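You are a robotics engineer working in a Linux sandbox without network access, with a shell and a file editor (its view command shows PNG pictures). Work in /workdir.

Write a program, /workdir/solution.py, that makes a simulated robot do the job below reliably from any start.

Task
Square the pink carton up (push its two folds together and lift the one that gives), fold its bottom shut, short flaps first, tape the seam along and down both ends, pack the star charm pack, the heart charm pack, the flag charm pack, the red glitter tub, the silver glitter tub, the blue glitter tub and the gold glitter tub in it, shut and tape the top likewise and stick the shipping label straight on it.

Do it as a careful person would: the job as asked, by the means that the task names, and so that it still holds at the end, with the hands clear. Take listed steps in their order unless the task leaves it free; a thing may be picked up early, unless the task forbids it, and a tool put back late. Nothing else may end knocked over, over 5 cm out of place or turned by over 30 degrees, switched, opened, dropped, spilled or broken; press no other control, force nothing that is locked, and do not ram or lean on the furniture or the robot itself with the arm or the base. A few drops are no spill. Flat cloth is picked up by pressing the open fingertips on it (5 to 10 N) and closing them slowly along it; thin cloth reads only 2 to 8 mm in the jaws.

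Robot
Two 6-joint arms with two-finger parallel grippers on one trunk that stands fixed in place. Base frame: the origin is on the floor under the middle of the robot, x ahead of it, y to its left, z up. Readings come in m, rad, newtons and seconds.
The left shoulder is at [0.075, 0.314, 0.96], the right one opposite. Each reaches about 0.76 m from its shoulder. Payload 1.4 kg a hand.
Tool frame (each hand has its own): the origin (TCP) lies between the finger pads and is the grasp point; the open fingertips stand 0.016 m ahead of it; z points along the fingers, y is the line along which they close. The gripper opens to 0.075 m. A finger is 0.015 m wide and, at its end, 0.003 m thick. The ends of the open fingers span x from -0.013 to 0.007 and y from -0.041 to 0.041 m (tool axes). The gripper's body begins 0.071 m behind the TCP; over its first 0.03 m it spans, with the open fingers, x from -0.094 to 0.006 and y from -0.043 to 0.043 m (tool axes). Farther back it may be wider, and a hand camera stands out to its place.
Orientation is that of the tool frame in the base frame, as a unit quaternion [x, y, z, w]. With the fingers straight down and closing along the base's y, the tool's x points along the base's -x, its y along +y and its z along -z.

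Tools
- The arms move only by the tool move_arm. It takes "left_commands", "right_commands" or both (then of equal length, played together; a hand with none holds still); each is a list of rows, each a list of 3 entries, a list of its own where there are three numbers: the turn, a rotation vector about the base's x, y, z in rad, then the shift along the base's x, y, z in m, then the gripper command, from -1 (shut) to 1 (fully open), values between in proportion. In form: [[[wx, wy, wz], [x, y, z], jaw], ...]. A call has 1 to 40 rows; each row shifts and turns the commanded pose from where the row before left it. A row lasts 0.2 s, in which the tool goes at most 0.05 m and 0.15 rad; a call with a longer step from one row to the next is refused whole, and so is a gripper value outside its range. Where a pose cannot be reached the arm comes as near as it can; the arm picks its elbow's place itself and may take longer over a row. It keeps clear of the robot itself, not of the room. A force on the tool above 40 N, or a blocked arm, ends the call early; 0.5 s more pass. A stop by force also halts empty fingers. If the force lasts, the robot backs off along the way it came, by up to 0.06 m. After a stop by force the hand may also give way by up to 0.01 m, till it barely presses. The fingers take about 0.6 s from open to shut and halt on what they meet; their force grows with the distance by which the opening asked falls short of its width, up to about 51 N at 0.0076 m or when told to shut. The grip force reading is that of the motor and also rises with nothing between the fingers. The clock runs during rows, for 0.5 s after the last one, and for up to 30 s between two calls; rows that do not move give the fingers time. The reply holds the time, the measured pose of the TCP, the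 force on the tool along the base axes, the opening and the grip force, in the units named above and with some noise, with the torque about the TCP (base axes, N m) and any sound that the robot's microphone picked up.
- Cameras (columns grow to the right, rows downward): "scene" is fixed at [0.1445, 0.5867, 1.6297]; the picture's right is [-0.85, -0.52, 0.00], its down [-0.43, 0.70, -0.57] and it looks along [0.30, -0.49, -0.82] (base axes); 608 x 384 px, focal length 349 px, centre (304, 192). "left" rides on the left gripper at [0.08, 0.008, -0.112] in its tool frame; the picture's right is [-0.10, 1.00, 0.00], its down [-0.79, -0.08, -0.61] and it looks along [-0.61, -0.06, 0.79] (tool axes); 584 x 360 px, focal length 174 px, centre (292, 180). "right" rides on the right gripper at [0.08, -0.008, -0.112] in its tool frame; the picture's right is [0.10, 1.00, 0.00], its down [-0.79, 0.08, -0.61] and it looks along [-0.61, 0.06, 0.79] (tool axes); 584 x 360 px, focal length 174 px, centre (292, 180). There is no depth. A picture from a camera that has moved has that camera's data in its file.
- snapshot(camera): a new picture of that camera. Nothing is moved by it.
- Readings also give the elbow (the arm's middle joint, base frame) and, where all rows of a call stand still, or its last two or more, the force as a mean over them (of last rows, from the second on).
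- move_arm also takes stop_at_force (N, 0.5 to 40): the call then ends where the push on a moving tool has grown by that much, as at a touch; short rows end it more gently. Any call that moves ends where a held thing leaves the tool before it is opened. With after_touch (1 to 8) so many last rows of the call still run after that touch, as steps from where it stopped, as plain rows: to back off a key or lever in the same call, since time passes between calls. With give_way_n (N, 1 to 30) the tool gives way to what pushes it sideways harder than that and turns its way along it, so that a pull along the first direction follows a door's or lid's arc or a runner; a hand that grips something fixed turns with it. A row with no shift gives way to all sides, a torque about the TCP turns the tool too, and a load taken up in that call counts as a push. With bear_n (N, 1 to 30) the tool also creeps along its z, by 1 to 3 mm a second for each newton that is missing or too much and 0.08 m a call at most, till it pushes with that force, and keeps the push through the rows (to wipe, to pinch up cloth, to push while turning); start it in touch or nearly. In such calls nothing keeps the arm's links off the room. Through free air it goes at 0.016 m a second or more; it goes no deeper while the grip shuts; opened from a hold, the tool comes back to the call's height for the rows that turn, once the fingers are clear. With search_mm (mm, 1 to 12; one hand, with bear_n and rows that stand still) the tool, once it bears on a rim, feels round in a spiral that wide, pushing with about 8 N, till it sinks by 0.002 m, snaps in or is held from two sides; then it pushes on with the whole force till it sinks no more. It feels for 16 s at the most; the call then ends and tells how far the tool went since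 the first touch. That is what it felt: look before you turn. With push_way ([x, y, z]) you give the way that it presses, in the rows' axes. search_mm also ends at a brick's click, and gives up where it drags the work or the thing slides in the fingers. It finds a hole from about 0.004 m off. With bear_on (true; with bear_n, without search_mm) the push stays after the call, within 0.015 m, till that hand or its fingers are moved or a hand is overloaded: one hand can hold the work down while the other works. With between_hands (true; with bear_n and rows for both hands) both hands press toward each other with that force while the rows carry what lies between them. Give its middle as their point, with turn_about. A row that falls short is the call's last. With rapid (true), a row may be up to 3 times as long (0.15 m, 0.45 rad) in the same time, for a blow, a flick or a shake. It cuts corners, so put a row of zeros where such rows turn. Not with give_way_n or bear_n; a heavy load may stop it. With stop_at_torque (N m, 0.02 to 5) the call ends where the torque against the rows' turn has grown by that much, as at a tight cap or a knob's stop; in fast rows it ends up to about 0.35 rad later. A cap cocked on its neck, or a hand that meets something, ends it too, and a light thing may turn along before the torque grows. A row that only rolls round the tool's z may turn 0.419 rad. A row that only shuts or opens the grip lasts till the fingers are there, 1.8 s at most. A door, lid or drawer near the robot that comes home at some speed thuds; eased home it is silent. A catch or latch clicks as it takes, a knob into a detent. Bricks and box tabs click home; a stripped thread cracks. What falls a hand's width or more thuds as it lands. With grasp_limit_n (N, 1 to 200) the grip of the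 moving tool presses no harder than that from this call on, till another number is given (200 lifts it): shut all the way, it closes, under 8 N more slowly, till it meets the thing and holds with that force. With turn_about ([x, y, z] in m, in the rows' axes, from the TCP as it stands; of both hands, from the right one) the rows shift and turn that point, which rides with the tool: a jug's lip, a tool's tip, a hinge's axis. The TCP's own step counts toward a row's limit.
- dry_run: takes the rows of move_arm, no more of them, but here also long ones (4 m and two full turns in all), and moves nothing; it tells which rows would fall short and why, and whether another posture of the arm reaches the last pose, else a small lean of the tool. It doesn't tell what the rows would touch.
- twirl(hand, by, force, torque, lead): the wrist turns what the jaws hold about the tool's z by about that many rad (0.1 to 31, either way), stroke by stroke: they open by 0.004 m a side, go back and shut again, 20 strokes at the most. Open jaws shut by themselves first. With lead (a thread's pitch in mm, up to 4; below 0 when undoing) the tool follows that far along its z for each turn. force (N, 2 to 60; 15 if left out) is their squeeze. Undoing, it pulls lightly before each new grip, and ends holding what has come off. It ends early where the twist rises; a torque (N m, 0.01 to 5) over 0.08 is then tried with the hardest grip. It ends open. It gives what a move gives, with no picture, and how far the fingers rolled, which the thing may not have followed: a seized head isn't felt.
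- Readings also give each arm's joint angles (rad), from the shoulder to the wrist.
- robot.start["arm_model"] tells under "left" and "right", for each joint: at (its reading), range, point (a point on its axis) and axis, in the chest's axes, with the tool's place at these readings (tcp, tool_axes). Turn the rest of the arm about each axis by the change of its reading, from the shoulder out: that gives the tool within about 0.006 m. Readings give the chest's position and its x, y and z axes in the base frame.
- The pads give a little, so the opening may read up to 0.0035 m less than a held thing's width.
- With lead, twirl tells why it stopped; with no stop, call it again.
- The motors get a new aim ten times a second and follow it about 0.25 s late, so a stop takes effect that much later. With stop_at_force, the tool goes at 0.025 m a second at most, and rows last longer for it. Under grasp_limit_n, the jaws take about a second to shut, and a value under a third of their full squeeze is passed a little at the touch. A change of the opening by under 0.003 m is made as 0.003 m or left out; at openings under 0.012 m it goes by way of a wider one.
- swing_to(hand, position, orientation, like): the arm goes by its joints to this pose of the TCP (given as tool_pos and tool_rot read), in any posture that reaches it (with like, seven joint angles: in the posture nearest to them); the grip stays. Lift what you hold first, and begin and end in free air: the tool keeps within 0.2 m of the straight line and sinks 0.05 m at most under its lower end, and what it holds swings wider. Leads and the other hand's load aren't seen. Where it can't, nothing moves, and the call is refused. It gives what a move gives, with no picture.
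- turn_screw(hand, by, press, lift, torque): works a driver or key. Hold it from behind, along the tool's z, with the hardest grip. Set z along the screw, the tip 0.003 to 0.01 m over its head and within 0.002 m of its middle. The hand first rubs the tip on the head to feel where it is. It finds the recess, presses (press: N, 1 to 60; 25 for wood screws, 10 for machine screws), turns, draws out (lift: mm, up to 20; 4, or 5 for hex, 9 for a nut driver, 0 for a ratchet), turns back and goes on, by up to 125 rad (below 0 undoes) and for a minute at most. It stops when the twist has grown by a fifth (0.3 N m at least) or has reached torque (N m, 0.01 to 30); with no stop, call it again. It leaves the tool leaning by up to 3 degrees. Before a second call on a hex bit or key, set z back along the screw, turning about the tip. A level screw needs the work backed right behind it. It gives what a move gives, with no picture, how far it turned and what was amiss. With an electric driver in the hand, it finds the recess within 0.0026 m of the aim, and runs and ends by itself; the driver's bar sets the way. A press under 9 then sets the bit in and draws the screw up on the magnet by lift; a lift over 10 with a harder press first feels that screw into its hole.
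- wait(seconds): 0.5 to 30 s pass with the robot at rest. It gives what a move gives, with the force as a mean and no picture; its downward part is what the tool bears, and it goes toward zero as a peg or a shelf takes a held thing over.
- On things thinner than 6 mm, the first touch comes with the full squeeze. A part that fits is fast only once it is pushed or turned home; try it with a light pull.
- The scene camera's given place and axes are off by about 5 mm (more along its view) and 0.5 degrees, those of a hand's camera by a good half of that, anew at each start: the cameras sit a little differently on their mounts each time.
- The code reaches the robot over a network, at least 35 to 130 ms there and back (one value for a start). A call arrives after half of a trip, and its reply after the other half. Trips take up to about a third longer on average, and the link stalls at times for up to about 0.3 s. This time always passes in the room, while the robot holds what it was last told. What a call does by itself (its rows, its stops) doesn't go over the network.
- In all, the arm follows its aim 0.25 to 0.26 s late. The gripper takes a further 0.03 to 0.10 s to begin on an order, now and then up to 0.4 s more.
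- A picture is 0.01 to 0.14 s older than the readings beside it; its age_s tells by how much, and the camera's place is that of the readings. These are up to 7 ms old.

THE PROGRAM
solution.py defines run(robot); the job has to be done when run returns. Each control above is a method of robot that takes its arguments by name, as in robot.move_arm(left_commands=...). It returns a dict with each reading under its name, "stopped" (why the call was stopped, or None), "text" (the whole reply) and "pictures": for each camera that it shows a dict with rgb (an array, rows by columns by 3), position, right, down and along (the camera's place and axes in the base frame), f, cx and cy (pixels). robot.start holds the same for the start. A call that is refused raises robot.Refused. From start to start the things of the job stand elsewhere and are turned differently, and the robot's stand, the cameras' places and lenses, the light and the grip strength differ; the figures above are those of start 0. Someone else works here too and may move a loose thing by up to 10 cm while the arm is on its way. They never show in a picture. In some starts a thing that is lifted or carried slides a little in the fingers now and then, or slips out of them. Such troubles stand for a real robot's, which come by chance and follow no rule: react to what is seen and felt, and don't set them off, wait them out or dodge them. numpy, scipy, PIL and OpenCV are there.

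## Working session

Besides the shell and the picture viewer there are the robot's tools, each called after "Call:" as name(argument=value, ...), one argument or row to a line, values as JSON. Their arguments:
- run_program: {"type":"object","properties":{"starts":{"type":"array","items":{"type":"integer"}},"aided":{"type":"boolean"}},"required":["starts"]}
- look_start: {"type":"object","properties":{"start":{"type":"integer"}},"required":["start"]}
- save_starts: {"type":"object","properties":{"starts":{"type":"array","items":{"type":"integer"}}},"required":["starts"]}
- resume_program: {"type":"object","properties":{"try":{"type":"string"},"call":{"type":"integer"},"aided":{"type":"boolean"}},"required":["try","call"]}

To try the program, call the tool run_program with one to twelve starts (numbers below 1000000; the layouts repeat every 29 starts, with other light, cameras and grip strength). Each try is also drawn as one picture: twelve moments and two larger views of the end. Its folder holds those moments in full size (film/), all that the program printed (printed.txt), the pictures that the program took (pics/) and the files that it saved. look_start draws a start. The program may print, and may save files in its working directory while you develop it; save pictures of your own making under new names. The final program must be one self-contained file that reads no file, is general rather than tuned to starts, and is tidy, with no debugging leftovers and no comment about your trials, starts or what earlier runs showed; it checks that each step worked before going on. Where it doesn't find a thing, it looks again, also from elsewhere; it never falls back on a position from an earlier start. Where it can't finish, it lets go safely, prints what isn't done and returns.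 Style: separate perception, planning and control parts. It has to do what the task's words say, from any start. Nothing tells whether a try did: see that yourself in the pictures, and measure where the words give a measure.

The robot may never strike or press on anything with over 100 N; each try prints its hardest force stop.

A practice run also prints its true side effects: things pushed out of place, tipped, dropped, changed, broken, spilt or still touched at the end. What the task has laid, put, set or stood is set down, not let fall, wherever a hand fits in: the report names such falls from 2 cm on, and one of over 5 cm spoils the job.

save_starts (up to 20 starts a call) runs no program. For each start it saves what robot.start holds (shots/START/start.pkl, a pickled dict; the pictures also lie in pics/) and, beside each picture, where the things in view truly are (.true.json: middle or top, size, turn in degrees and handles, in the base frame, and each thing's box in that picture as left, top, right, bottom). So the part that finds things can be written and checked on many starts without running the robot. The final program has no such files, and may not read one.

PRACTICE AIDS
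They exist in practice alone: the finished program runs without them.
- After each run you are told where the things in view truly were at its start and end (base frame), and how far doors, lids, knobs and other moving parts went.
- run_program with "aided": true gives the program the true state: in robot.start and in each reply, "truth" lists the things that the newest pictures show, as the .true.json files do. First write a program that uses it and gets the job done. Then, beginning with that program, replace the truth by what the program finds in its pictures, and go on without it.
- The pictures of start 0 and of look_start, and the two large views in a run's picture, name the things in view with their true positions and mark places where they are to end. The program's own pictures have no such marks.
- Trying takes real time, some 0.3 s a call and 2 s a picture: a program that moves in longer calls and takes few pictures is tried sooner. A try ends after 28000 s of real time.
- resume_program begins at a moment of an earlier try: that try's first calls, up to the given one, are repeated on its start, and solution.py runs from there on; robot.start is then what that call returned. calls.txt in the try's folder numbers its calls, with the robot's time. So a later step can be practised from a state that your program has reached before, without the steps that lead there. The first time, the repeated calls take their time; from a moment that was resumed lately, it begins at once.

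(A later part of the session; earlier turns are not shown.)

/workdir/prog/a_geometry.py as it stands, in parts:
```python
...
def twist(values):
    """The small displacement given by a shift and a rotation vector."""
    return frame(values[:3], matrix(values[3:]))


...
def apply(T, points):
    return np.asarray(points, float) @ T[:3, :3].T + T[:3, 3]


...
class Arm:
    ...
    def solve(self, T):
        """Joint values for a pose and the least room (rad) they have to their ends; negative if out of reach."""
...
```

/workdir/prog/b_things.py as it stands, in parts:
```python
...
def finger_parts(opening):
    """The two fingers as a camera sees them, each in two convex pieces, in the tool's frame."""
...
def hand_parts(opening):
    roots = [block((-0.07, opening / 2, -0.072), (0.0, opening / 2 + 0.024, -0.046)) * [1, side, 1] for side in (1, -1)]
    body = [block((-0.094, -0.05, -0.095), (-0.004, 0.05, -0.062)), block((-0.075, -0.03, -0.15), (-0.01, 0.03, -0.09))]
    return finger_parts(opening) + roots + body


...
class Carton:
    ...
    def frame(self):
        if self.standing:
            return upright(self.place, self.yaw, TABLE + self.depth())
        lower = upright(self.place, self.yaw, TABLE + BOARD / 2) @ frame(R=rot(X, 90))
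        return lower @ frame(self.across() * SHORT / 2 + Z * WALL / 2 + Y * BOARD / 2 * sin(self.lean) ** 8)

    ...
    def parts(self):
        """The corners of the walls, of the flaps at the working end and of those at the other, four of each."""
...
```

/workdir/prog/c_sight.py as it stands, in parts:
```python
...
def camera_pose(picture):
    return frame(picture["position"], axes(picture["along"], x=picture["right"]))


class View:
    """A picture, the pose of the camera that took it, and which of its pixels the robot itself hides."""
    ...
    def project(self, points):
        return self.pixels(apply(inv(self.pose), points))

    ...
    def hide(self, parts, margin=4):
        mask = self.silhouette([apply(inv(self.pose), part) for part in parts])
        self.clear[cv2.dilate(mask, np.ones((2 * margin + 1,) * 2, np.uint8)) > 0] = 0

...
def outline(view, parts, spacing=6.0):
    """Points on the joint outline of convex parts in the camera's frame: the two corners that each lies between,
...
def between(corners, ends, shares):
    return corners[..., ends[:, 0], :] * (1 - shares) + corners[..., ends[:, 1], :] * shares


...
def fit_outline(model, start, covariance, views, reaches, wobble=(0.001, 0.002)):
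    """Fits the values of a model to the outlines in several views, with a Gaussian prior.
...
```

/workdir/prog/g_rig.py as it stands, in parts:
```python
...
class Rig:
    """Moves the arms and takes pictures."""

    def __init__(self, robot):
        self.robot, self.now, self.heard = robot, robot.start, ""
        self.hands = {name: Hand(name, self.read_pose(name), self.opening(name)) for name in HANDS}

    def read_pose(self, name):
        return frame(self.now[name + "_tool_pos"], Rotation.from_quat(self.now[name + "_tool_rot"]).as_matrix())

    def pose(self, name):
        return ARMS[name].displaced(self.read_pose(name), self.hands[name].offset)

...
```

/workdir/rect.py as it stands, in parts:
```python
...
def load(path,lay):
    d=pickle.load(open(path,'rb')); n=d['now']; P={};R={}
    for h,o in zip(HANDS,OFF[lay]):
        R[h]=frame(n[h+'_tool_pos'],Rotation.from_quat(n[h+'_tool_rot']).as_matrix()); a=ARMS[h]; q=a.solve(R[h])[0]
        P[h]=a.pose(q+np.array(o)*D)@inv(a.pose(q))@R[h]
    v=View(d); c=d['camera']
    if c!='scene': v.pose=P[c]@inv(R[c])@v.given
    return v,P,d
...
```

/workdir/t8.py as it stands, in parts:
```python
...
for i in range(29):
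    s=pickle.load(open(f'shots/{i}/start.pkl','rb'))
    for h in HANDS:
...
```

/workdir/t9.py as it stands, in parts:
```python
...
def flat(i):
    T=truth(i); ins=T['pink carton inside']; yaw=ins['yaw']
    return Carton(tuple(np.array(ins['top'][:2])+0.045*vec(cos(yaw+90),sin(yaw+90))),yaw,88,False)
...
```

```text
truly, at the start (base frame, m): pink carton middle [0.525, -0.135, 0.742], turned -90.0 degrees; star charm pack middle [0.608, 0.064, 0.753], turned 97.0 degrees; pink carton inside top [0.48, -0.135, 0.818], turned -90.0 degrees; heart charm pack middle [0.48, 0.141, 0.753], turned 152.0 degrees; flag charm pack middle [0.499, 0.049, 0.753], turned 60.0 degrees; red glitter tub middle [0.576, 0.169, 0.758], turned -143.0 degrees; silver glitter tub middle [0.391, 0.151, 0.758], turned -126.0 degrees; blue glitter tub middle [0.662, 0.222, 0.758], turned -32.0 degrees; gold glitter tub middle [0.388, 0.042, 0.758], turned 94.0 degrees; shipping label middle [0.673, 0.12, 0.815], turned -90.0 degrees; pink carton left bottom flap middle [0.44, -0.1, 0.748], turned to 0.0 degrees (shut 90.0, open 0.0); pink carton front bottom flap middle [0.436, -0.135, 0.742], turned to 0.0 degrees (shut 90.0, open 0.0); pink carton back bottom flap middle [0.436, -0.285, 0.751], turned to 0.0 degrees (shut 90.0, open 0.0); ball of twine middle [0.5, 0.35, 0.775], turned 40.0 degrees; pink carton left wall middle [0.525, -0.1, 0.748], turned to 2.0 degrees (shut 90.0, open 0.0); pink carton right bottom flap middle [0.44, -0.32, 0.744], turned to -0.0 degrees (shut 90.0, open 0.0)
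truly, at the end (base frame, m): pink carton middle [0.525, -0.135, 0.742], turned -90.0 degrees; star charm pack middle [0.608, 0.064, 0.753], turned 97.0 degrees; pink carton inside top [0.48, -0.135, 0.818], turned -90.0 degrees; heart charm pack middle [0.48, 0.141, 0.753], turned 152.0 degrees; flag charm pack middle [0.499, 0.049, 0.753], turned 60.0 degrees; red glitter tub middle [0.576, 0.169, 0.758], turned -143.0 degrees; silver glitter tub middle [0.391, 0.151, 0.758], turned -126.0 degrees; blue glitter tub middle [0.662, 0.222, 0.758], turned -32.0 degrees; gold glitter tub middle [0.388, 0.042, 0.758], turned 94.0 degrees; shipping label middle [0.673, 0.12, 0.815], turned -90.0 degrees; pink carton right bottom flap middle [0.44, -0.32, 0.744], turned to -0.0 degrees (shut 90.0, open 0.0); ball of twine middle [0.5, 0.35, 0.775], turned 40.0 degrees; pink carton back bottom flap middle [0.436, -0.285, 0.751], turned to 0.0 degrees (shut 90.0, open 0.0); pink carton right wall middle [0.525, -0.32, 0.744], turned to 2.0 degrees (shut 90.0, open 0.0); pink carton back wall middle [0.525, -0.285, 0.751], turned to 178.0 degrees (shut 90.0, open 0.0); blue tape gun middle [0.544, -0.526, 0.769], turned 10.0 degrees
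truly, parts that move: pink carton left bottom flap turns from 90 (shut) to 0 (open) degrees: 0 at the start, 0 to 0 on the way, 0 at the end; pink carton front bottom flap turns from 90 (shut) to 0 (open) degrees: 0 at the start, 0 to 0 on the way, 0 at the end; pink carton back bottom flap turns from 90 (shut) to 0 (open) degrees: 0 at the start, 0 to 0 on the way, 0 at the end; pink carton left wall turns from 90 (shut) to 0 (open) degrees: 2 at the start, 2 to 2 on the way, 2 at the end; pink carton right bottom flap turns from 90 (shut) to 0 (open) degrees: -0 at the start, -0 to -0 on the way, -0 at the end; pink carton right wall turns from 90 (shut) to 0 (open) degrees: 2 at the start, 2 to 2 on the way, 2 at the end; pink carton back wall turns from 90 (shut) to 0 (open) degrees: 178 at the start, 178 to 178 on the way, 178 at the end; pink carton left top flap turns from 90 (shut) to 0 (open) degrees: 0 at the start, 0 to 0 on the way, 0 at the end
70.2

start 14: the program ran to its end; ended at 66 s after 42 calls; force stops 0; side effects: none; picture: runs/039_start14/film.png
truly, at the start (base frame, m): pink carton middle [0.548, -0.272, 0.742], turned -103.0 degrees; star charm pack middle [0.614, 0.131, 0.753], turned 144.0 degrees; pink carton inside top [0.504, -0.262, 0.818], turned -103.0 degrees; heart charm pack middle [0.412, 0.081, 0.753], turned 31.0 degrees; flag charm pack middle [0.522, 0.068, 0.753], turned 42.0 degrees; red glitter tub middle [0.423, -0.049, 0.758], turned -1.0 degrees; silver glitter tub middle [0.614, -0.095, 0.758], turned -108.0 degrees; blue glitter tub middle [0.614, 0.002, 0.758], turned -165.0 degrees; gold glitter tub middle [0.497, -0.023, 0.758], turned 2.0 degrees; shipping label middle [0.695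, 0.023, 0.815], turned -92.0 degrees; pink carton left bottom flap middle [0.473, -0.218, 0.748], turned to 0.0 degrees (shut 90.0, open 0.0); pink carton front bottom flap middle [0.461, -0.252, 0.742], turned to 0.0 degrees (shut 90.0, open 0.0); pink carton back bottom flap middle [0.426, -0.397, 0.751], turned to 0.0 degrees (shut 90.0, open 0.0); pink carton left wall middle [0.556, -0.238, 0.748], turned to 2.0 degrees (shut 90.0, open 0.0); pink carton right bottom flap middle [0.422, -0.433, 0.744], turned to -0.0 degrees (shut 90.0, open 0.0); pink carton back wall middle [0.513, -0.418, 0.751], turned to 178.0 degrees (shut 90.0, open 0.0)
truly, at the end (base frame, m): pink carton middle [0.548, -0.272, 0.742], turned -103.0 degrees; star charm pack middle [0.614, 0.131, 0.753], turned 144.0 degrees; pink carton inside top [0.504, -0.262, 0.818], turned -103.0 degrees; heart charm pack middle [0.412, 0.081, 0.753], turned 31.0 degrees; flag charm pack middle [0.522, 0.068, 0.753], turned 42.0 degrees; red glitter tub middle [0.423, -0.049, 0.758], turned -1.0 degrees; silver glitter tub middle [0.614, -0.095, 0.758], turned -108.0 degrees; blue glitter tub middle [0.614, 0.002, 0.758], turned -165.0 degrees; gold glitter tub middle [0.497, -0.023, 0.758], turned 2.0 degrees; shipping label middle [0.695, 0.023, 0.815], turned -92.0 degrees; pink carton back bottom flap middle [0.426, -0.397, 0.751], turned to 0.0 degrees (shut 90.0, open 0.0); pink carton right bottom flap middle [0.422, -0.433, 0.744], turned to -0.0 degrees (shut 90.0, open 0.0); pink carton back wall middle [0.513, -0.418, 0.751], turned to 178.0 degrees (shut 90.0, open 0.0); pink carton right wall middle [0.504, -0.452, 0.744], turned to 2.0 degrees (shut 90.0, open 0.0); pink carton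 front bottom flap middle [0.461, -0.252, 0.742], turned to 0.0 degrees (shut 90.0, open 0.0); ball of twine middle [0.5, 0.2, 0.775], turned 40.0 degrees
truly, parts that move: pink carton left bottom flap turns from 90 (shut) to 0 (open) degrees: 0 at the start, 0 to 0 on the way, 0 at the end; pink carton front bottom flap turns from 90 (shut) to 0 (open) degrees: 0 at the start, 0 to 0 on the way, 0 at the end; pink carton back bottom flap turns from 90 (shut) to 0 (open) degrees: 0 at the start, 0 to 0 on the way, 0 at the end; pink carton left wall turns from 90 (shut) to 0 (open) degrees: 2 at the start, 2 to 2 on the way, 2 at the end; pink carton right bottom flap turns from 90 (shut) to 0 (open) degrees: -0 at the start, -0 to -0 on the way, -0 at the end; pink carton back wall turns from 90 (shut) to 0 (open) degrees: 178 at the start, 178 to 178 on the way, 178 at the end; pink carton right wall turns from 90 (shut) to 0 (open) degrees: 2 at the start, 2 to 2 on the way, 2 at the end; pink carton left top flap turns from 90 (shut) to 0 (open) degrees: 0 at the start, 0 to 0 on the way, 0 at the end
65.8

start 19: the program ran to its end; ended at 67 s after 42 calls; force stops 0; side effects: none; picture: runs/039_start19/film.png
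truly, at the start (base frame, m): pink carton middle [0.522, -0.22, 0.742], turned -83.0 degrees; star charm pack middle [0.531, -0.045, 0.753], turned 22.0 degrees; pink carton inside top [0.477, -0.225, 0.818], turned -83.0 degrees; heart charm pack middle [0.522, 0.032, 0.753], turned 82.0 degrees; flag charm pack middle [0.6, 0.128, 0.753], turned 34.0 degrees; red glitter tub middle [0.361, -0.125, 0.758], turned 173.0 degrees; silver glitter tub middle [0.445, -0.056, 0.758], turned 117.0 degrees; blue glitter tub middle [0.426, 0.108, 0.758], turned -66.0 degrees; gold glitter tub middle [0.41, 0.025, 0.758], turned -115.0 degrees; shipping label middle [0.685, 0.062, 0.815], turned -101.0 degrees; pink carton left bottom flap middle [0.433, -0.195, 0.748], turned to 0.0 degrees (shut 90.0, open 0.0); pink carton front bottom flap middle [0.433, -0.231, 0.742], turned to 0.0 degrees (shut 90.0, open 0.0); pink carton left wall middle [0.518, -0.185, 0.748], turned to 2.0 degrees (shut 90.0, open 0.0); pink carton back bottom flap middle [0.451, -0.379, 0.751], turned to 0.0 degrees (shut 90.0, open 0.0); pink carton back wall middle [0.539, -0.369, 0.751], turned to 178.0 degrees (shut 90.0, open 0.0); ball of twine middle [0.5, 0.25, 0.775], turned 40.0 degrees
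truly, at the end (base frame, m): pink carton middle [0.522, -0.22, 0.742], turned -83.0 degrees; star charm pack middle [0.531, -0.045, 0.753], turned 22.0 degrees; pink carton inside top [0.477, -0.225, 0.818], turned -83.0 degrees; heart charm pack middle [0.522, 0.032, 0.753], turned 82.0 degrees; flag charm pack middle [0.6, 0.128, 0.753], turned 34.0 degrees; red glitter tub middle [0.361, -0.125, 0.758], turned 173.0 degrees; silver glitter tub middle [0.445, -0.056, 0.758], turned 117.0 degrees; blue glitter tub middle [0.426, 0.108, 0.758], turned -66.0 degrees; gold glitter tub middle [0.41, 0.025, 0.758], turned -115.0 degrees; shipping label middle [0.685, 0.062, 0.815], turned -101.0 degrees; pink carton back bottom flap middle [0.451, -0.379, 0.751], turned to 0.0 degrees (shut 90.0, open 0.0); pink carton right bottom flap middle [0.459, -0.414, 0.744], turned to -0.0 degrees (shut 90.0, open 0.0); pink carton front bottom flap middle [0.433, -0.231, 0.742], turned to 0.0 degrees (shut 90.0, open 0.0); pink carton back wall middle [0.539, -0.369, 0.751], turned to 178.0 degrees (shut 90.0, open 0.0); ball of twine middle [0.5, 0.25, 0.775], turned 40.0 degrees; pink carton left bottom flap middle [0.433, -0.195, 0.748], turned to 0.0 degrees (shut 90.0, open 0.0)
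truly, parts that move: pink carton left bottom flap turns from 90 (shut) to 0 (open) degrees: 0 at the start, 0 to 0 on the way, 0 at the end; pink carton front bottom flap turns from 90 (shut) to 0 (open) degrees: 0 at the start, 0 to 0 on the way, 0 at the end; pink carton left wall turns from 90 (shut) to 0 (open) degrees: 2 at the start, 2 to 2 on the way, 2 at the end; pink carton back bottom flap turns from 90 (shut) to 0 (open) degrees: 0 at the start, 0 to 0 on the way, 0 at the end; pink carton back wall turns from 90 (shut) to 0 (open) degrees: 178 at the start, 178 to 178 on the way, 178 at the end; pink carton front top flap turns from 90 (shut) to 0 (open) degrees: 0 at the start, 0 to 0 on the way, 0 at the end; pink carton back top flap turns from 90 (shut) to 0 (open) degrees: 0 at the start, 0 to 0 on the way, 0 at the end; pink carton left top flap turns from 90 (shut) to 0 (open) degrees: 0 at the start, 0 to 0 on the way, 0 at the end
67.0

start 20: the program ran to its end; ended at 66 s after 42 calls; force stops 0; side effects: none; picture: runs/039_start20/film.png
truly, at the start (base frame, m): pink carton middle [0.536, -0.272, 0.742], turned -87.0 degrees; star charm pack middle [0.412, 0.111, 0.753], turned -168.0 degrees; pink carton inside top [0.491, -0.275, 0.818], turned -87.0 degrees; heart charm pack middle [0.719, 0.087, 0.753], turned -179.0 degrees; flag charm pack middle [0.586, -0.079, 0.753], turned 11.0 degrees; red glitter tub middle [0.412, -0.002, 0.758], turned 93.0 degrees; silver glitter tub middle [0.402, 0.197, 0.758], turned -94.0 degrees; blue glitter tub middle [0.548, 0.104, 0.758], turned -16.0 degrees; gold glitter tub middle [0.495, -0.049, 0.758], turned -108.0 degrees; shipping label middle [0.689,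 -0.021, 0.815], turned -96.0 degrees; pink carton left bottom flap middle [0.449, -0.241, 0.748], turned to 0.0 degrees (shut 90.0, open 0.0); pink carton front bottom flap middle [0.447, -0.277, 0.742], turned to 0.0 degrees (shut 90.0, open 0.0); ball of twine middle [0.5, 0.25, 0.775], turned 40.0 degrees; pink carton left wall middle [0.534, -0.237, 0.748], turned to 2.0 degrees (shut 90.0, open 0.0); pink carton back bottom flap middle [0.454, -0.426, 0.751], turned to 0.0 degrees (shut 90.0, open 0.0); pink carton left top flap middle [0.619, -0.233, 0.748], turned to 0.0 degrees (shut 90.0, open 0.0)
truly, at the end (base frame, m): pink carton middle [0.536, -0.272, 0.742], turned -87.0 degrees; star charm pack middle [0.412, 0.111, 0.753], turned -168.0 degrees; pink carton inside top [0.491, -0.275, 0.818], turned -87.0 degrees; heart charm pack middle [0.719, 0.087, 0.753], turned -179.0 degrees; flag charm pack middle [0.586, -0.079, 0.753], turned 11.0 degrees; red glitter tub middle [0.412, -0.002, 0.758], turned 93.0 degrees; silver glitter tub middle [0.402, 0.197, 0.758], turned -94.0 degrees; blue glitter tub middle [0.548, 0.104, 0.758], turned -16.0 degrees; gold glitter tub middle [0.495, -0.049, 0.758], turned -108.0 degrees; shipping label middle [0.689, -0.021, 0.815], turned -96.0 degrees; pink carton back bottom flap middle [0.454, -0.426, 0.751], turned to 0.0 degrees (shut 90.0, open 0.0); pink carton right bottom flap middle [0.46, -0.461, 0.744], turned to -0.0 degrees (shut 90.0, open 0.0); pink carton front bottom flap middle [0.447, -0.277, 0.742], turned to 0.0 degrees (shut 90.0, open 0.0); ball of twine middle [0.5, 0.25, 0.775], turned 40.0 degrees; pink carton left bottom flap middle [0.449, -0.241, 0.748], turned to 0.0 degrees (shut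 90.0, open 0.0); pink carton back wall middle [0.543, -0.422, 0.751], turned to 178.0 degrees (shut 90.0, open 0.0)
truly, parts that move: pink carton left bottom flap turns from 90 (shut) to 0 (open) degrees: 0 at the start, 0 to 0 on the way, 0 at the end; pink carton front bottom flap turns from 90 (shut) to 0 (open) degrees: 0 at the start, 0 to 0 on the way, 0 at the end; pink carton left wall turns from 90 (shut) to 0 (open) degrees: 2 at the start, 2 to 2 on the way, 2 at the end; pink carton back bottom flap turns from 90 (shut) to 0 (open) degrees: 0 at the start, 0 to 0 on the way, 0 at the end; pink carton left top flap turns from 90 (shut) to 0 (open) degrees: 0 at the start, 0 to 0 on the way, 0 at the end; pink carton right bottom flap turns from 90 (shut) to 0 (open) degrees: -0 at the start, -0 to -0 on the way, -0 at the end; pink carton back wall turns from 90 (shut) to 0 (open) degrees: 178 at the start, 178 to 178 on the way, 178 at the end; pink carton right wall turns from 90 (shut) to 0 (open) degrees: 2 at the start, 2 to 2 on the way, 2 at the end
65.8

start 24: the program ran to its end; ended at 67 s after 42 calls; force stops 0; side effects: none; picture: runs/039_start24/film.png
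truly, at the start (base frame, m): pink carton middle [0.503, -0.235, 0.742], turned -92.0 degrees; star charm pack middle [0.467, -0.068, 0.753], turned 126.0 degrees; pink carton inside top [0.459, -0.233, 0.818], turned -92.0 degrees; heart charm pack middle [0.664, 0.197, 0.753], turned -180.0 degrees; flag charm pack middle [0.689, -0.104, 0.753], turned -167.0 degrees; red glitter tub middle [0.474, 0.106, 0.758], turned 125.0 degrees; silver glitter tub middle [0.51, 0.004, 0.758], turned 83.0 degrees; blue glitter tub middle [0.566, 0.092, 0.758], turned 156.0 degrees; gold glitter tub middle [0.618, 0.008, 0.758], turned -111.0 degrees; shipping label middle [0.723, 0.02, 0.815], turned -90.0 degrees; pink carton left bottom flap middle [0.419, -0.197, 0.748], turned to 0.0 degrees (shut 90.0, open 0.0); pink carton front bottom flap middle [0.414, -0.232, 0.742], turned to 0.0 degrees (shut 90.0, open 0.0); pink carton left wall middle [0.504, -0.2, 0.748], turned to 2.0 degrees (shut 90.0, open 0.0); ball of twine middle [0.55, 0.25, 0.775], turned 40.0 degrees; pink carton back bottom flap middle [0.409, -0.382, 0.751], turned to 0.0 degrees (shut 90.0, open 0.0); pink carton left top flap middle [0.589, -0.203, 0.748], turned to 0.0 degrees (shut 90.0, open 0.0)
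truly, at the end (base frame, m): pink carton middle [0.503, -0.235, 0.742], turned -92.0 degrees; star charm pack middle [0.467, -0.068, 0.753], turned 126.0 degrees; pink carton inside top [0.459, -0.233, 0.818], turned -92.0 degrees; heart charm pack middle [0.664, 0.197, 0.753], turned -180.0 degrees; flag charm pack middle [0.689, -0.104, 0.753], turned -167.0 degrees; red glitter tub middle [0.474, 0.106, 0.758], turned 125.0 degrees; silver glitter tub middle [0.51, 0.004, 0.758], turned 83.0 degrees; blue glitter tub middle [0.566, 0.092, 0.758], turned 156.0 degrees; gold glitter tub middle [0.618, 0.008, 0.758], turned -111.0 degrees; shipping label middle [0.723, 0.02, 0.815], turned -90.0 degrees; pink carton back bottom flap middle [0.409, -0.382, 0.751], turned to 0.0 degrees (shut 90.0, open 0.0); pink carton back wall middle [0.498, -0.385, 0.751], turned to 178.0 degrees (shut 90.0, open 0.0); pink carton right wall middle [0.497, -0.42, 0.744], turned to 2.0 degrees (shut 90.0, open 0.0); pink carton front bottom flap middle [0.414, -0.232, 0.742], turned to 0.0 degrees (shut 90.0, open 0.0); pink carton left bottom flap middle [0.419, -0.197, 0.748], turned to 0.0 degrees (shut 90.0, open 0.0); ball of twine middle [0.55, 0.25, 0.775], turned 40.0 degrees
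truly, parts that move: pink carton left bottom flap turns from 90 (shut) to 0 (open) degrees: 0 at the start, 0 to 0 on the way, 0 at the end; pink carton front bottom flap turns from 90 (shut) to 0 (open) degrees: 0 at the start, 0 to 0 on the way, 0 at the end; pink carton left wall turns from 90 (shut) to 0 (open) degrees: 2 at the start, 2 to 2 on the way, 2 at the end; pink carton back bottom flap turns from 90 (shut) to 0 (open) degrees: 0 at the start, 0 to 0 on the way, 0 at the end; pink carton left top flap turns from 90 (shut) to 0 (open) degrees: 0 at the start, 0 to 0 on the way, 0 at the end; pink carton back wall turns from 90 (shut) to 0 (open) degrees: 178 at the start, 178 to 178 on the way, 178 at the end; pink carton right wall turns from 90 (shut) to 0 (open) degrees: 2 at the start, 2 to 2 on the way, 2 at the end; pink carton front top flap turns from 90 (shut) to 0 (open) degrees: 0 at the start, 0 to 0 on the way, 0 at the end
66.8

start 28: the program ran to its end; ended at 68 s after 42 calls; force stops 0; side effects: none; picture: runs/039_start28/film.png
truly, at the start (base frame, m): pink carton middle [0.4, -0.202, 0.742], turned -73.0 degrees; star charm pack middle [0.546, 0.03, 0.753], turned 164.0 degrees; pink carton inside top [0.358, -0.215, 0.818], turned -73.0 degrees; heart charm pack middle [0.442, 0.123, 0.753], turned -30.0 degrees; flag charm pack middle [0.542, 0.15, 0.753], turned 55.0 degrees; red glitter tub middle [0.354, 0.061, 0.758], turned -40.0 degrees; silver glitter tub middle [0.341, 0.167, 0.758], turned -77.0 degrees; blue glitter tub middle [0.359, -0.011, 0.758], turned 20.0 degrees; gold glitter tub middle [0.463, 0.045, 0.758], turned 47.0 degrees; shipping label middle [0.634, 0.146, 0.815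], turned -87.0 degrees; pink carton left wall middle [0.39, -0.169, 0.748], turned to 2.0 degrees (shut 90.0, open 0.0); pink carton left bottom flap middle [0.309, -0.194, 0.748], turned to 0.0 degrees (shut 90.0, open 0.0); pink carton front bottom flap middle [0.316, -0.229, 0.742], turned to 0.0 degrees (shut 90.0, open 0.0); pink carton left top flap middle [0.471, -0.143, 0.748], turned to 0.0 degrees (shut 90.0, open 0.0); pink carton front top flap middle [0.485, -0.176, 0.742], turned to 0.0 degrees (shut 90.0, open 0.0); pink carton back wall middle [0.445, -0.345, 0.751], turned to 178.0 degrees (shut 90.0, open 0.0)
truly, at the end (base frame, m): pink carton middle [0.4, -0.202, 0.742], turned -73.0 degrees; star charm pack middle [0.546, 0.03, 0.753], turned 164.0 degrees; pink carton inside top [0.358, -0.215, 0.818], turned -73.0 degrees; heart charm pack middle [0.442, 0.123, 0.753], turned -30.0 degrees; flag charm pack middle [0.542, 0.15, 0.753], turned 55.0 degrees; red glitter tub middle [0.354, 0.061, 0.758], turned -40.0 degrees; silver glitter tub middle [0.341, 0.167, 0.758], turned -77.0 degrees; blue glitter tub middle [0.359, -0.011, 0.758], turned 20.0 degrees; gold glitter tub middle [0.463, 0.045, 0.758], turned 47.0 degrees; shipping label middle [0.634, 0.146, 0.815], turned -87.0 degrees; pink carton back bottom flap middle [0.36, -0.372, 0.751], turned to 0.0 degrees (shut 90.0, open 0.0); pink carton right bottom flap middle [0.375, -0.404, 0.744], turned to -0.0 degrees (shut 90.0, open 0.0); pink carton back wall middle [0.445, -0.345, 0.751], turned to 178.0 degrees (shut 90.0, open 0.0); ball of twine middle [0.45, 0.3, 0.775], turned 40.0 degrees; pink carton front bottom flap middle [0.316, -0.229, 0.742], turned to 0.0 degrees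 (shut 90.0, open 0.0); pink carton left bottom flap middle [0.309, -0.194, 0.748], turned to 0.0 degrees (shut 90.0, open 0.0)
truly, parts that move: pink carton left wall turns from 90 (shut) to 0 (open) degrees: 2 at the start, 2 to 2 on the way, 2 at the end; pink carton left bottom flap turns from 90 (shut) to 0 (open) degrees: 0 at the start, 0 to 0 on the way, 0 at the end; pink carton front bottom flap turns from 90 (shut) to 0 (open) degrees: 0 at the start, 0 to 0 on the way, 0 at the end; pink carton left top flap turns from 90 (shut) to 0 (open) degrees: 0 at the start, 0 to 0 on the way, 0 at the end; pink carton front top flap turns from 90 (shut) to 0 (open) degrees: 0 at the start, 0 to 0 on the way, 0 at the end; pink carton back wall turns from 90 (shut) to 0 (open) degrees: 178 at the start, 178 to 178 on the way, 178 at the end; pink carton back bottom flap turns from 90 (shut) to 0 (open) degrees: 0 at the start, 0 to 0 on the way, 0 at the end; pink carton right bottom flap turns from 90 (shut) to 0 (open) degrees: -0 at the start, -0 to -0 on the way, -0 at the end
68.0
```

```bash
cd /workdir
cat > show.py <<'E'
import cv2,numpy as np
def sheet(ims,out,cols,s=1.0):
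    ims=[cv2.resize(np.clip(i,0,255).astype(np.uint8),None,fx=s,fy=s,interpolation=cv2.INTER_AREA if s<1 else cv2.INTER_CUBIC) for i in ims]
    h=max(i.shape[0] for i in ims); w=max(i.shape[1] for i in ims); rows=-(-len(ims)//cols)
    M=np.zeros((rows*h,cols*w,3),np.uint8)
    for k,i in enumerate(ims): M[k//cols*h:k//cols*h+i.shape[0],k%cols*w:k%cols*w+i.shape[1]]=i if i.ndim==3 else i[...,None]
    cv2.imwrite(out,M[...,::-1])
E
python3 -c "
import pickle;from show import *
d=pickle.load(open('runs/039_start6/data.pkl','rb'));print([(x['camera'],x['tag']) for x in d]);sheet([x['picture']['rgb'] for x in d],'v/a.png',4,0.7)"
```

```text
[('scene', 'park'), ('left', 'park'), ('left', 'calib'), ('left', 'calib'), ('left', 'calib'), ('left', 'calib'), ('left', 'calib'), ('left', 'calib'), ('left', 'calib'), ('left', 'top'), ('left', 'top'), ('right', 'park'), ('right', 'calib'), ('right', 'calib'), ('right', 'calib'), ('right', 'calib'), ('right', 'calib'), ('right', 'calib'), ('right', 'calib'), ('right', 'top')]
```

View /workdir/v/a.png

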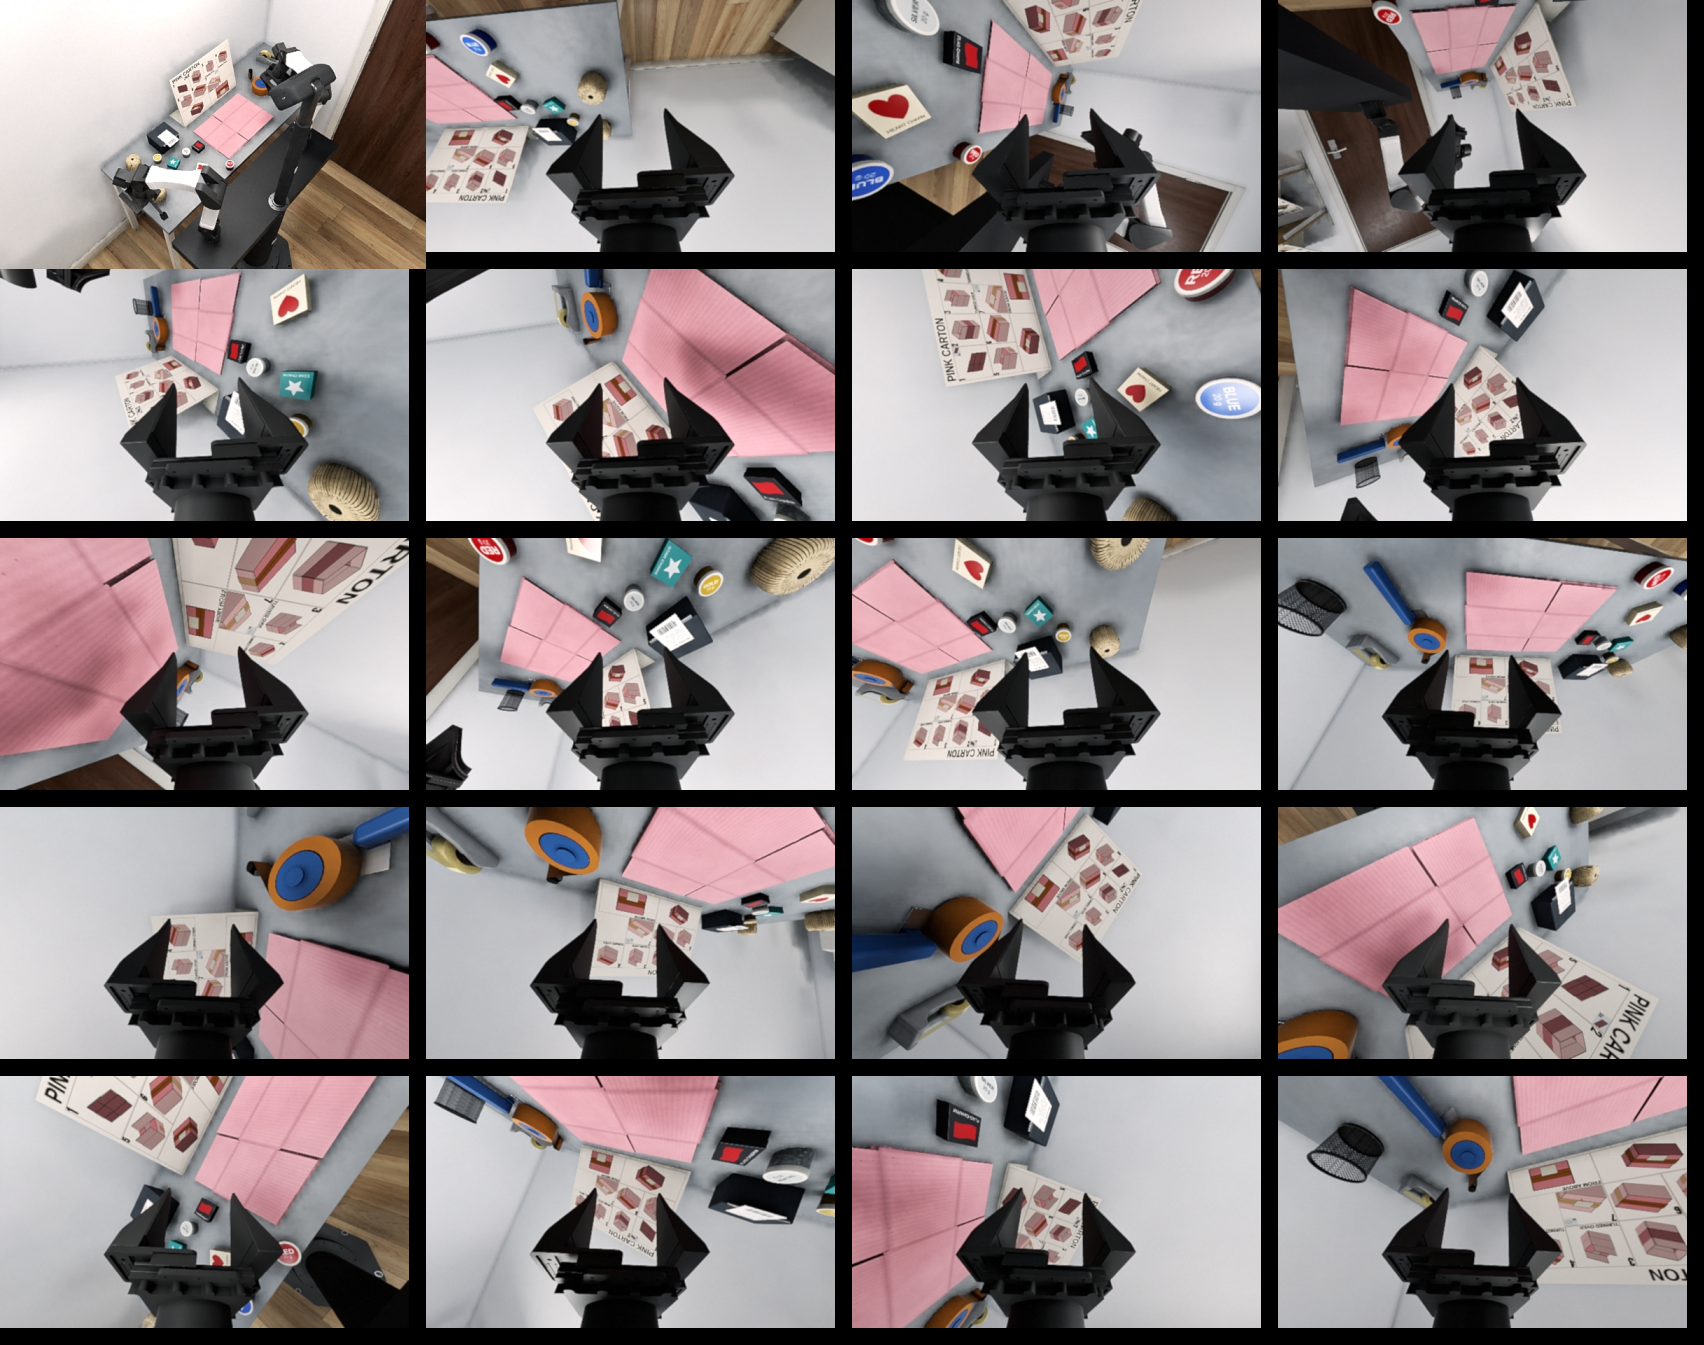

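```bash
cd /workdir; cat > t10.py <<'E'
import sys,pickle,glob,time; sys.path.insert(0,'/workdir/prog')
from c_sight import *
from scipy.spatial.transform import Rotation
from scipy.linalg import block_diag
from t9 import truth,flat
from show import sheet
np.set_printoptions(precision=2,suppress=True,linewidth=200)
STARTS=[0,1,4,6,7,8,10,14,19,20,24,28]
def read(now,h): return frame(now[h+'_tool_pos'],Rotation.from_quat(now[h+'_tool_rot']).as_matrix())
def load(i):
    V=[]
    for d in pickle.load(open(f'runs/039_start{i}/data.pkl','rb')):
        v=View(d['camera'],d['picture']); v.tag=d['tag']; v.now=d['now']; v.truth=d['truth']
        if v.camera!='scene':
            v.read=read(v.now,v.camera); v.M=inv(v.read)@v.given; v.q=ARMS[v.camera].solve(v.read)[0]
        V.append(v)
    return V
def draw(v,parts,col=(0,255,0),im=None):
    im=v.rgb.copy() if im is None else im
    ends,sh,n=outline(v,[apply(inv(v.pose),p) for p in parts],2)
    if len(ends):
        for p in v.project(between(np.vstack(parts),ends,sh)): im[int(round(p[1])),int(round(p[0]))]=col
    return im
if __name__=='__main__':
  for i in STARTS:
    V=load(i); out=[]
    for h in HANDS:
        vs=[v for v in V if v.camera==h]
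        for v in vs: v.clear[205:]=0
        S=np.r_[[0.004]*3,[0.004]*3]
        f=fit_outline(lambda x:({'black':finger_parts(0.075)},[v.M@twist(x) for v in vs]),np.zeros(6),np.diag(S**2),vs,(14,7,3,2,2),(1e-5,1e-5))
        print(i,h,f.values*1e3,round(f.agreement,2),f.count,np.sqrt(np.diag(f.covariance))*1e3,vs[0].M[:3,3]*1e3)
E
time python3 t10.py
```

```text
0 left [-0.96  2.14  3.12 -4.01  0.16  1.19] 0.8 360 [0.55 0.37 0.3  2.87 3.54 1.91] [  79.81    8.21 -111.71]
0 right [ 0.37 -1.65  0.78 -0.64  0.81  1.84] 0.9 314 [0.57 0.42 0.32 3.22 3.58 2.08] [  79.11   -7.9  -110.85]
1 left [-3.78  0.62 -1.83 -1.87 -0.57  0.68] 0.79 338 [0.57 0.41 0.34 2.98 3.53 1.99] [  80.18    8.2  -112.25]
1 right [ 2.06  5.67 -3.54 -0.63  0.45 -2.31] 0.84 332 [0.59 0.42 0.34 3.12 3.6  2.06] [  82.69   -7.49 -109.67]
4 left [-0.75  1.67 -2.61 -2.18 -1.31 -2.17] 0.83 363 [0.57 0.39 0.32 2.92 3.51 1.93] [  80.14    8.46 -111.73]
4 right [-1.9   3.15  1.37 -4.65  2.28  3.74] 0.88 356 [0.57 0.39 0.31 2.99 3.57 1.92] [  80.27   -6.98 -111.04]
6 left [-1.75 -1.22  4.17 -1.07 -0.11  0.28] 0.77 311 [0.56 0.4  0.33 3.13 3.59 2.05] [  80.69    7.49 -112.14]
6 right [ 3.59 -3.5   0.48  0.28  1.55  0.67] 0.82 276 [0.58 0.46 0.34 3.35 3.59 2.22] [  81.15   -8.38 -111.08]
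7 left [ 0.47  0.35  0.07 -0.99 -0.9  -2.14] 0.86 368 [0.57 0.39 0.31 3.02 3.54 1.94] [  80.7     7.6  -111.98]
7 right [ 2.65  0.08  2.49 -1.74 -0.45 -1.27] 0.86 328 [0.56 0.4  0.31 3.1  3.55 2.  ] [  80.8    -7.39 -111.28]
8 left [ 2.15  0.15  0.03 -1.54  0.3   1.52] 0.77 325 [0.57 0.41 0.36 3.11 3.58 2.1 ] [  80.58    7.81 -112.17]
8 right [-1.1  -1.38  2.97 -1.03 -0.54  0.64] 0.85 298 [0.57 0.43 0.34 3.25 3.6  2.14] [  81.46   -7.87 -111.12]
10 left [-1.41 -1.55  2.65 -0.93 -0.63 -1.8 ] 0.77 302 [0.57 0.42 0.33 3.2  3.58 2.08] [  80.32    8.57 -111.79]
10 right [-1.26  1.48 -5.84 -0.   -0.3   0.14] 0.77 287 [0.6  0.44 0.35 3.23 3.6  2.16] [  80.69   -7.29 -111.33]
14 left [-1.64 -0.19  6.12 -3.86 -0.64 -1.92] 0.76 332 [0.55 0.37 0.31 2.96 3.55 1.91] [  79.59    7.46 -111.72]
14 right [-3.49  3.    3.81  0.61 -1.03 -2.07] 0.82 338 [0.56 0.39 0.3  3.08 3.6  1.95] [  80.12   -8.96 -110.87]
19 left [ 1.53  2.98  3.6  -2.06  0.08 -1.66] 0.82 368 [0.55 0.36 0.3  2.81 3.53 1.85] [  79.71    7.   -111.9 ]
19 right [ 1.05  2.69  3.87 -2.01  0.97  0.6 ] 0.8 329 [0.56 0.38 0.31 3.02 3.59 2.  ] [  80.16   -8.97 -110.98]
20 left [-1.37  2.68  2.1  -4.1  -0.91 -0.49] 0.84 376 [0.56 0.35 0.28 2.8  3.54 1.82] [  79.99    7.02 -111.96]
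20 right [-1.86  1.49 -1.01 -0.56  0.58  0.8 ] 0.85 336 [0.58 0.42 0.31 3.15 3.58 2.05] [  80.28   -8.38 -111.38]
24 left [ 2.22 -0.41 -4.31 -4.4  -1.95 -4.53] 0.79 323 [0.58 0.43 0.34 3.12 3.54 2.03] [  79.95    7.71 -111.89]
24 right [ 1.1  -0.37  4.6  -3.67  0.76  1.25] 0.83 315 [0.55 0.4  0.29 3.07 3.54 1.93] [  80.76   -7.79 -111.56]
28 left [ 2.2   0.59 -3.24 -3.89 -0.18 -1.6 ] 0.82 356 [0.57 0.4  0.31 2.94 3.49 1.91] [  79.96    7.31 -111.8 ]
28 right [ 0.31  0.72  3.96 -2.37  0.24 -1.16] 0.87 340 [0.56 0.39 0.3  3.05 3.55 1.97] [  80.51   -8.79 -111.17]
real	0m7.989s
user	0m7.996s
sys	0m0.138s
```

```bash
cd /workdir; cat > t11.py <<'E'
from t10 import *
def mounts(i):
    s=pickle.load(open(f'shots/{i}/start.pkl','rb'))
    return {h:inv(read(s,h))@camera_pose(s['pictures'][h]) for h in HANDS}
def calib(i,floor=(0.0005,0.001),fingers=True,fixed=False,wob=(0.001,0.002)):
    V=load(i); M=mounts(i); mean={}; cov={}
    for h in HANDS:
        vs=[v for v in V if v.camera==h]
        for v in vs:
            v.read=v.given@inv(M[h]); v.q=ARMS[h].solve(v.read)[0]; v.clear[205:]=0
        S=np.r_[[0.003]*3,[0.004]*3]
        f=fit_outline(lambda x:({'black':finger_parts(0.075)},[M[h]@twist(x) for v in vs]),np.zeros(6),np.diag(S**2),vs,(14,7,3,2,2),(1e-5,1e-5))
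        mean[h]=f.values; cov[h]=f.covariance+np.diag(np.repeat(floor,3)**2)
        for v in vs:
            v.clear[205:-2,2:-2]=1; v.pose=M[h]@twist(f.values); v.hide(hand_parts(0.075),5)
    fm=dict(mean)
    if not fingers:
        for h in HANDS: cov[h]=np.diag(S**2)*4; mean[h]=np.zeros(6)
    c=flat(i)
    def model(x):
        poses=[]
        for v in V:
            if v.camera=='scene': poses.append(v.given@twist(x[3:9]))
            else:
                k=9+12*HANDS.index(v.camera); poses.append(ARMS[v.camera].pose(v.q+x[k:k+6])@M[v.camera]@twist(x[k+6:k+12]))
        return {'pink':replace(c,place=x[:2],yaw=np.degrees(x[2])).parts()},poses
    q0=np.radians([0,1.5,-1.8,2,0,0]); Q=np.diag(np.radians([2]*6)**2)
    start=np.r_[c.place,np.radians(c.yaw),np.zeros(6),q0,mean['left'],q0,mean['right']]
    C=block_diag(np.diag(vec(.02,.02,.05)**2)*(1e-5 if fixed else 1),np.diag(vec(.005,.005,.008,.009,.009,.009)**2),Q,cov['left'],Q,cov['right'])
    f=fit_outline(model,start,C,V,(30,30,20,12,7,4,3,2.5),wob)
    for v,p in zip(V,model(f.values)[1]): v.pose=p
    return V,f,c,fm,model
if __name__=='__main__':
  D=[]
  for i in STARTS:
    t=time.time(); V,f,c,fm,model=calib(i); x=f.values
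    print(i,round(f.agreement,2),f.count,'carton err',(x[:2]-c.place)*1e3,round(np.degrees(x[2])-c.yaw,2),'L',np.degrees(x[9:15]),'R',np.degrees(x[21:27]),round(time.time()-t,1))
    V2,g,*_=calib(i,fingers=False,fixed=True); D.append(np.r_[g.values[15:21]-fm['left'],g.values[27:33]-fm['right']]*1e3); print('   ',D[-1],round(g.agreement,2))
    if i==6: sheet([draw(v,model(x)[0]['pink']) for v in V],'v/a.png',4,0.8)
  print(np.mean(D,0),np.std(D,0))
E
time python3 t11.py
```

```text
0 0.92 1643 carton err [-5.75 -5.54] -0.52 L [ 0.47  0.39  0.03  0.44 -0.96 -6.07] R [-1.11  1.44 -1.92  4.72 -0.29 -2.84] 2.0
    [ 0.71  1.37 -5.52  1.88 -0.65  4.61 -1.83  0.88  1.7   4.51  3.14 -1.18] 0.92
1 0.85 1549 carton err [0.54 4.93] 0.76 L [-0.54  0.4   0.26  1.5   1.21  1.58] R [ 0.29  0.56 -1.44  2.   -0.93 -2.15] 1.8
    [ 0.82  0.33 -1.79  3.41  1.53 -2.6   0.95  1.72 -4.97  1.97 -0.86 -1.72] 0.85
4 0.95 1779 carton err [10.98 -8.17] -0.33 L [-0.92  0.47 -0.1  -3.67 -2.99  3.49] R [-1.22  1.15 -2.22 -0.17  0.   -2.61] 1.8
    [  0.39   2.79 -13.84   3.72   6.07   1.57   0.07   1.25 -10.28   1.55   3.5    0.35] 0.94
6 0.96 1782 carton err [-7.79 -0.45] 0.21 L [-1.    0.27  1.64  1.58 -0.98  0.68] R [-1.15  1.34 -1.97  3.46 -2.92 -1.77] 1.7
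    [-0.5   0.39 -4.06 -0.73  0.81 -2.01  0.46  0.57  2.21  5.22 -4.01 -4.67] 0.94
7 0.93 1499 carton err [-5.21 -9.95] -1.64 L [ 0.35  0.7   0.44 -2.08 -1.1   0.67] R [-0.98  0.91 -1.57  3.11  1.79  1.17] 1.8
    [-1.42 -1.48 -8.47 -4.46  3.13  1.35  4.3  -0.14  0.2   0.5  -4.23 -2.19] 0.94
8 0.94 1765 carton err [-22.21 -23.56] -3.13 L [ 2.27 -0.46  1.67 -2.78 -1.81  0.49] R [-3.26  1.17 -0.46  6.77 -0.33  2.25] 1.7
    [  1.37   0.89 -10.16  -1.18   2.07  -2.51   9.6   -2.55  14.83   6.95 -16.   -13.31] 0.88
10 0.93 1795 carton err [1.28 4.97] 1.06 L [-1.48  0.34  0.26  1.81 -0.9   0.21] R [ 0.72  1.14 -2.33  1.95  0.73 -3.75] 1.7
    [ 0.61  0.24 -1.78  4.19  5.28  4.96  0.43  0.33 -6.95  1.95  1.06 -3.21] 0.93
14 0.94 1656 carton err [19.39 22.21] 2.13 L [-2.62  0.88 -0.09  2.32  1.28 -1.35] R [ 2.23  0.37 -1.91 -2.   -0.44  0.34] 1.8
    [  0.26  -0.18  -0.59   6.03  -2.55   0.32  -5.58   1.22 -16.91  -5.9    1.72   4.97] 0.93
19 0.93 1614 carton err [ -3.77 -11.59] -1.32 L [ 1.18  0.2   0.59 -1.61  0.99 -0.02] R [-1.15  0.76 -1.45  3.4   0.24 -1.19] 1.8
    [-0.43 -0.86 -7.96  0.51  1.53  1.77  2.    1.39  0.87  3.02 -4.09 -4.61] 0.93
20 0.91 1593 carton err [-0.25  2.97] 0.63 L [-0.77  0.72  0.37  1.68  0.49 -1.59] R [ 1.98  0.36 -0.94  1.48  3.98 -0.04] 1.9
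    [ 0.57  0.4  -0.89  3.4   0.04 -0.34  0.98  1.92 -4.19  4.5  -0.09 -0.49] 0.91
24 0.96 1787 carton err [-2.76 -5.61] -0.05 L [-0.3   0.48  0.48  0.06 -0.52  3.2 ] R [-0.81  1.34 -2.07  2.89 -1.25 -6.17] 1.9
    [ 0.55  0.72 -6.87 -1.09  2.88 -0.89  1.67  0.46 -1.04  5.53  0.11 -5.74] 0.95
28 0.93 1729 carton err [-16.17  -7.34] -0.55 L [ 0.22  0.67  0.65  1.46 -1.33 -1.2 ] R [-1.52  1.54 -1.41  5.38 -1.57 -2.98] 1.9
    [ -0.58   0.4   -3.33   2.53   3.11   4.     4.5    0.98   9.93   9.67 -12.52 -12.69] 0.92
[ 0.19  0.42 -5.44  1.52  1.94  0.85  1.46  0.67 -1.22  3.29 -2.69 -3.71] [0.74 1.02 3.96 2.84 2.31 2.56 3.52 1.12 8.13 3.71 5.8  4.95]
real	0m44.253s
user	0m43.831s
sys	0m0.294s
```

```bash
cd /workdir; python3 - <<'E'
import pickle,numpy as np
np.set_printoptions(precision=4,suppress=True,linewidth=200)
for i in (0,1,4,8,14,28):
    s=pickle.load(open(f'shots/{i}/start.pkl','rb'))
    print(i,s['chest position'],np.array(s['chest axes']).ravel(), [ (k) for k in s if 'chest' in k])
    m=s['arm_model']
    for h in ('left','right'):
        j=m[h]; print('  ',h,type(j), (list(j.keys()) if isinstance(j,dict) else len(j)))
        break
print(m['right'])
E
```

```text
0 [0.0001, 0.0002, 0.96] [1. 0. 0. 0. 1. 0. 0. 0. 1.] ['chest position', 'chest axes']
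   left <class 'dict'> ['at', 'range', 'point', 'axis', 'slides', 'tcp', 'tool_axes']
1 [-0.0001, 0.0001, 0.9602] [1. 0. 0. 0. 1. 0. 0. 0. 1.] ['chest position', 'chest axes']
   left <class 'dict'> ['at', 'range', 'point', 'axis', 'slides', 'tcp', 'tool_axes']
4 [-0.0001, 0.0, 0.9601] [1. 0. 0. 0. 1. 0. 0. 0. 1.] ['chest position', 'chest axes']
   left <class 'dict'> ['at', 'range', 'point', 'axis', 'slides', 'tcp', 'tool_axes']
8 [-0.0, -0.0, 0.96] [1. 0. 0. 0. 1. 0. 0. 0. 1.] ['chest position', 'chest axes']
   left <class 'dict'> ['at', 'range', 'point', 'axis', 'slides', 'tcp', 'tool_axes']
14 [0.0, -0.0, 0.96] [1. 0. 0. 0. 1. 0. 0. 0. 1.] ['chest position', 'chest axes']
   left <class 'dict'> ['at', 'range', 'point', 'axis', 'slides', 'tcp', 'tool_axes']
28 [-0.0001, -0.0, 0.96] [1. 0. 0. 0. 1. 0. 0. 0. 1.] ['chest position', 'chest axes']
   left <class 'dict'> ['at', 'range', 'point', 'axis', 'slides', 'tcp', 'tool_axes']
{'at': [0.35779, 0.3454, 0.0, 1.51303, 1.27688, 1.56556, 0.34784], 'range': [[-2.58309, 3.01942], [-1.53589, 2.05949], [0.0, 0.0], [0.03491, 3.05433], [-1.53589, 1.53589], [0.03491, 3.10669], [-2.05949, 2.05949]], 'point': [[0.06, -0.3, -0.0409], [0.0787, -0.293, 0.0], [0.0787, -0.293, 0.0], [0.1624, -0.2617, 0.2484], [0.3984, -0.1734, 0.2365], [0.4359, -0.1595, 0.1627], [0.399, -0.173, 0.1272]], 'axis': [[0.0, 0.0, 1.0], [-0.3502, 0.9367, 0.0], [0.0, 0.0, 0.0], [-0.3502, 0.9367, 0.0], [-0.3502, 0.9367, 0.0], [-0.9367, -0.3502, -0.0065], [0.0042, 0.0072, -1.0]], 'slides': [False, False, False, False, False, False, False], 'tcp': [0.3556, -0.1725, -0.004], 'tool_axes': [[-0.9999, -0.0099, -0.0043], [-0.01, 0.9999, 0.0072], [0.0042, 0.0072, -1.0]]}
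```

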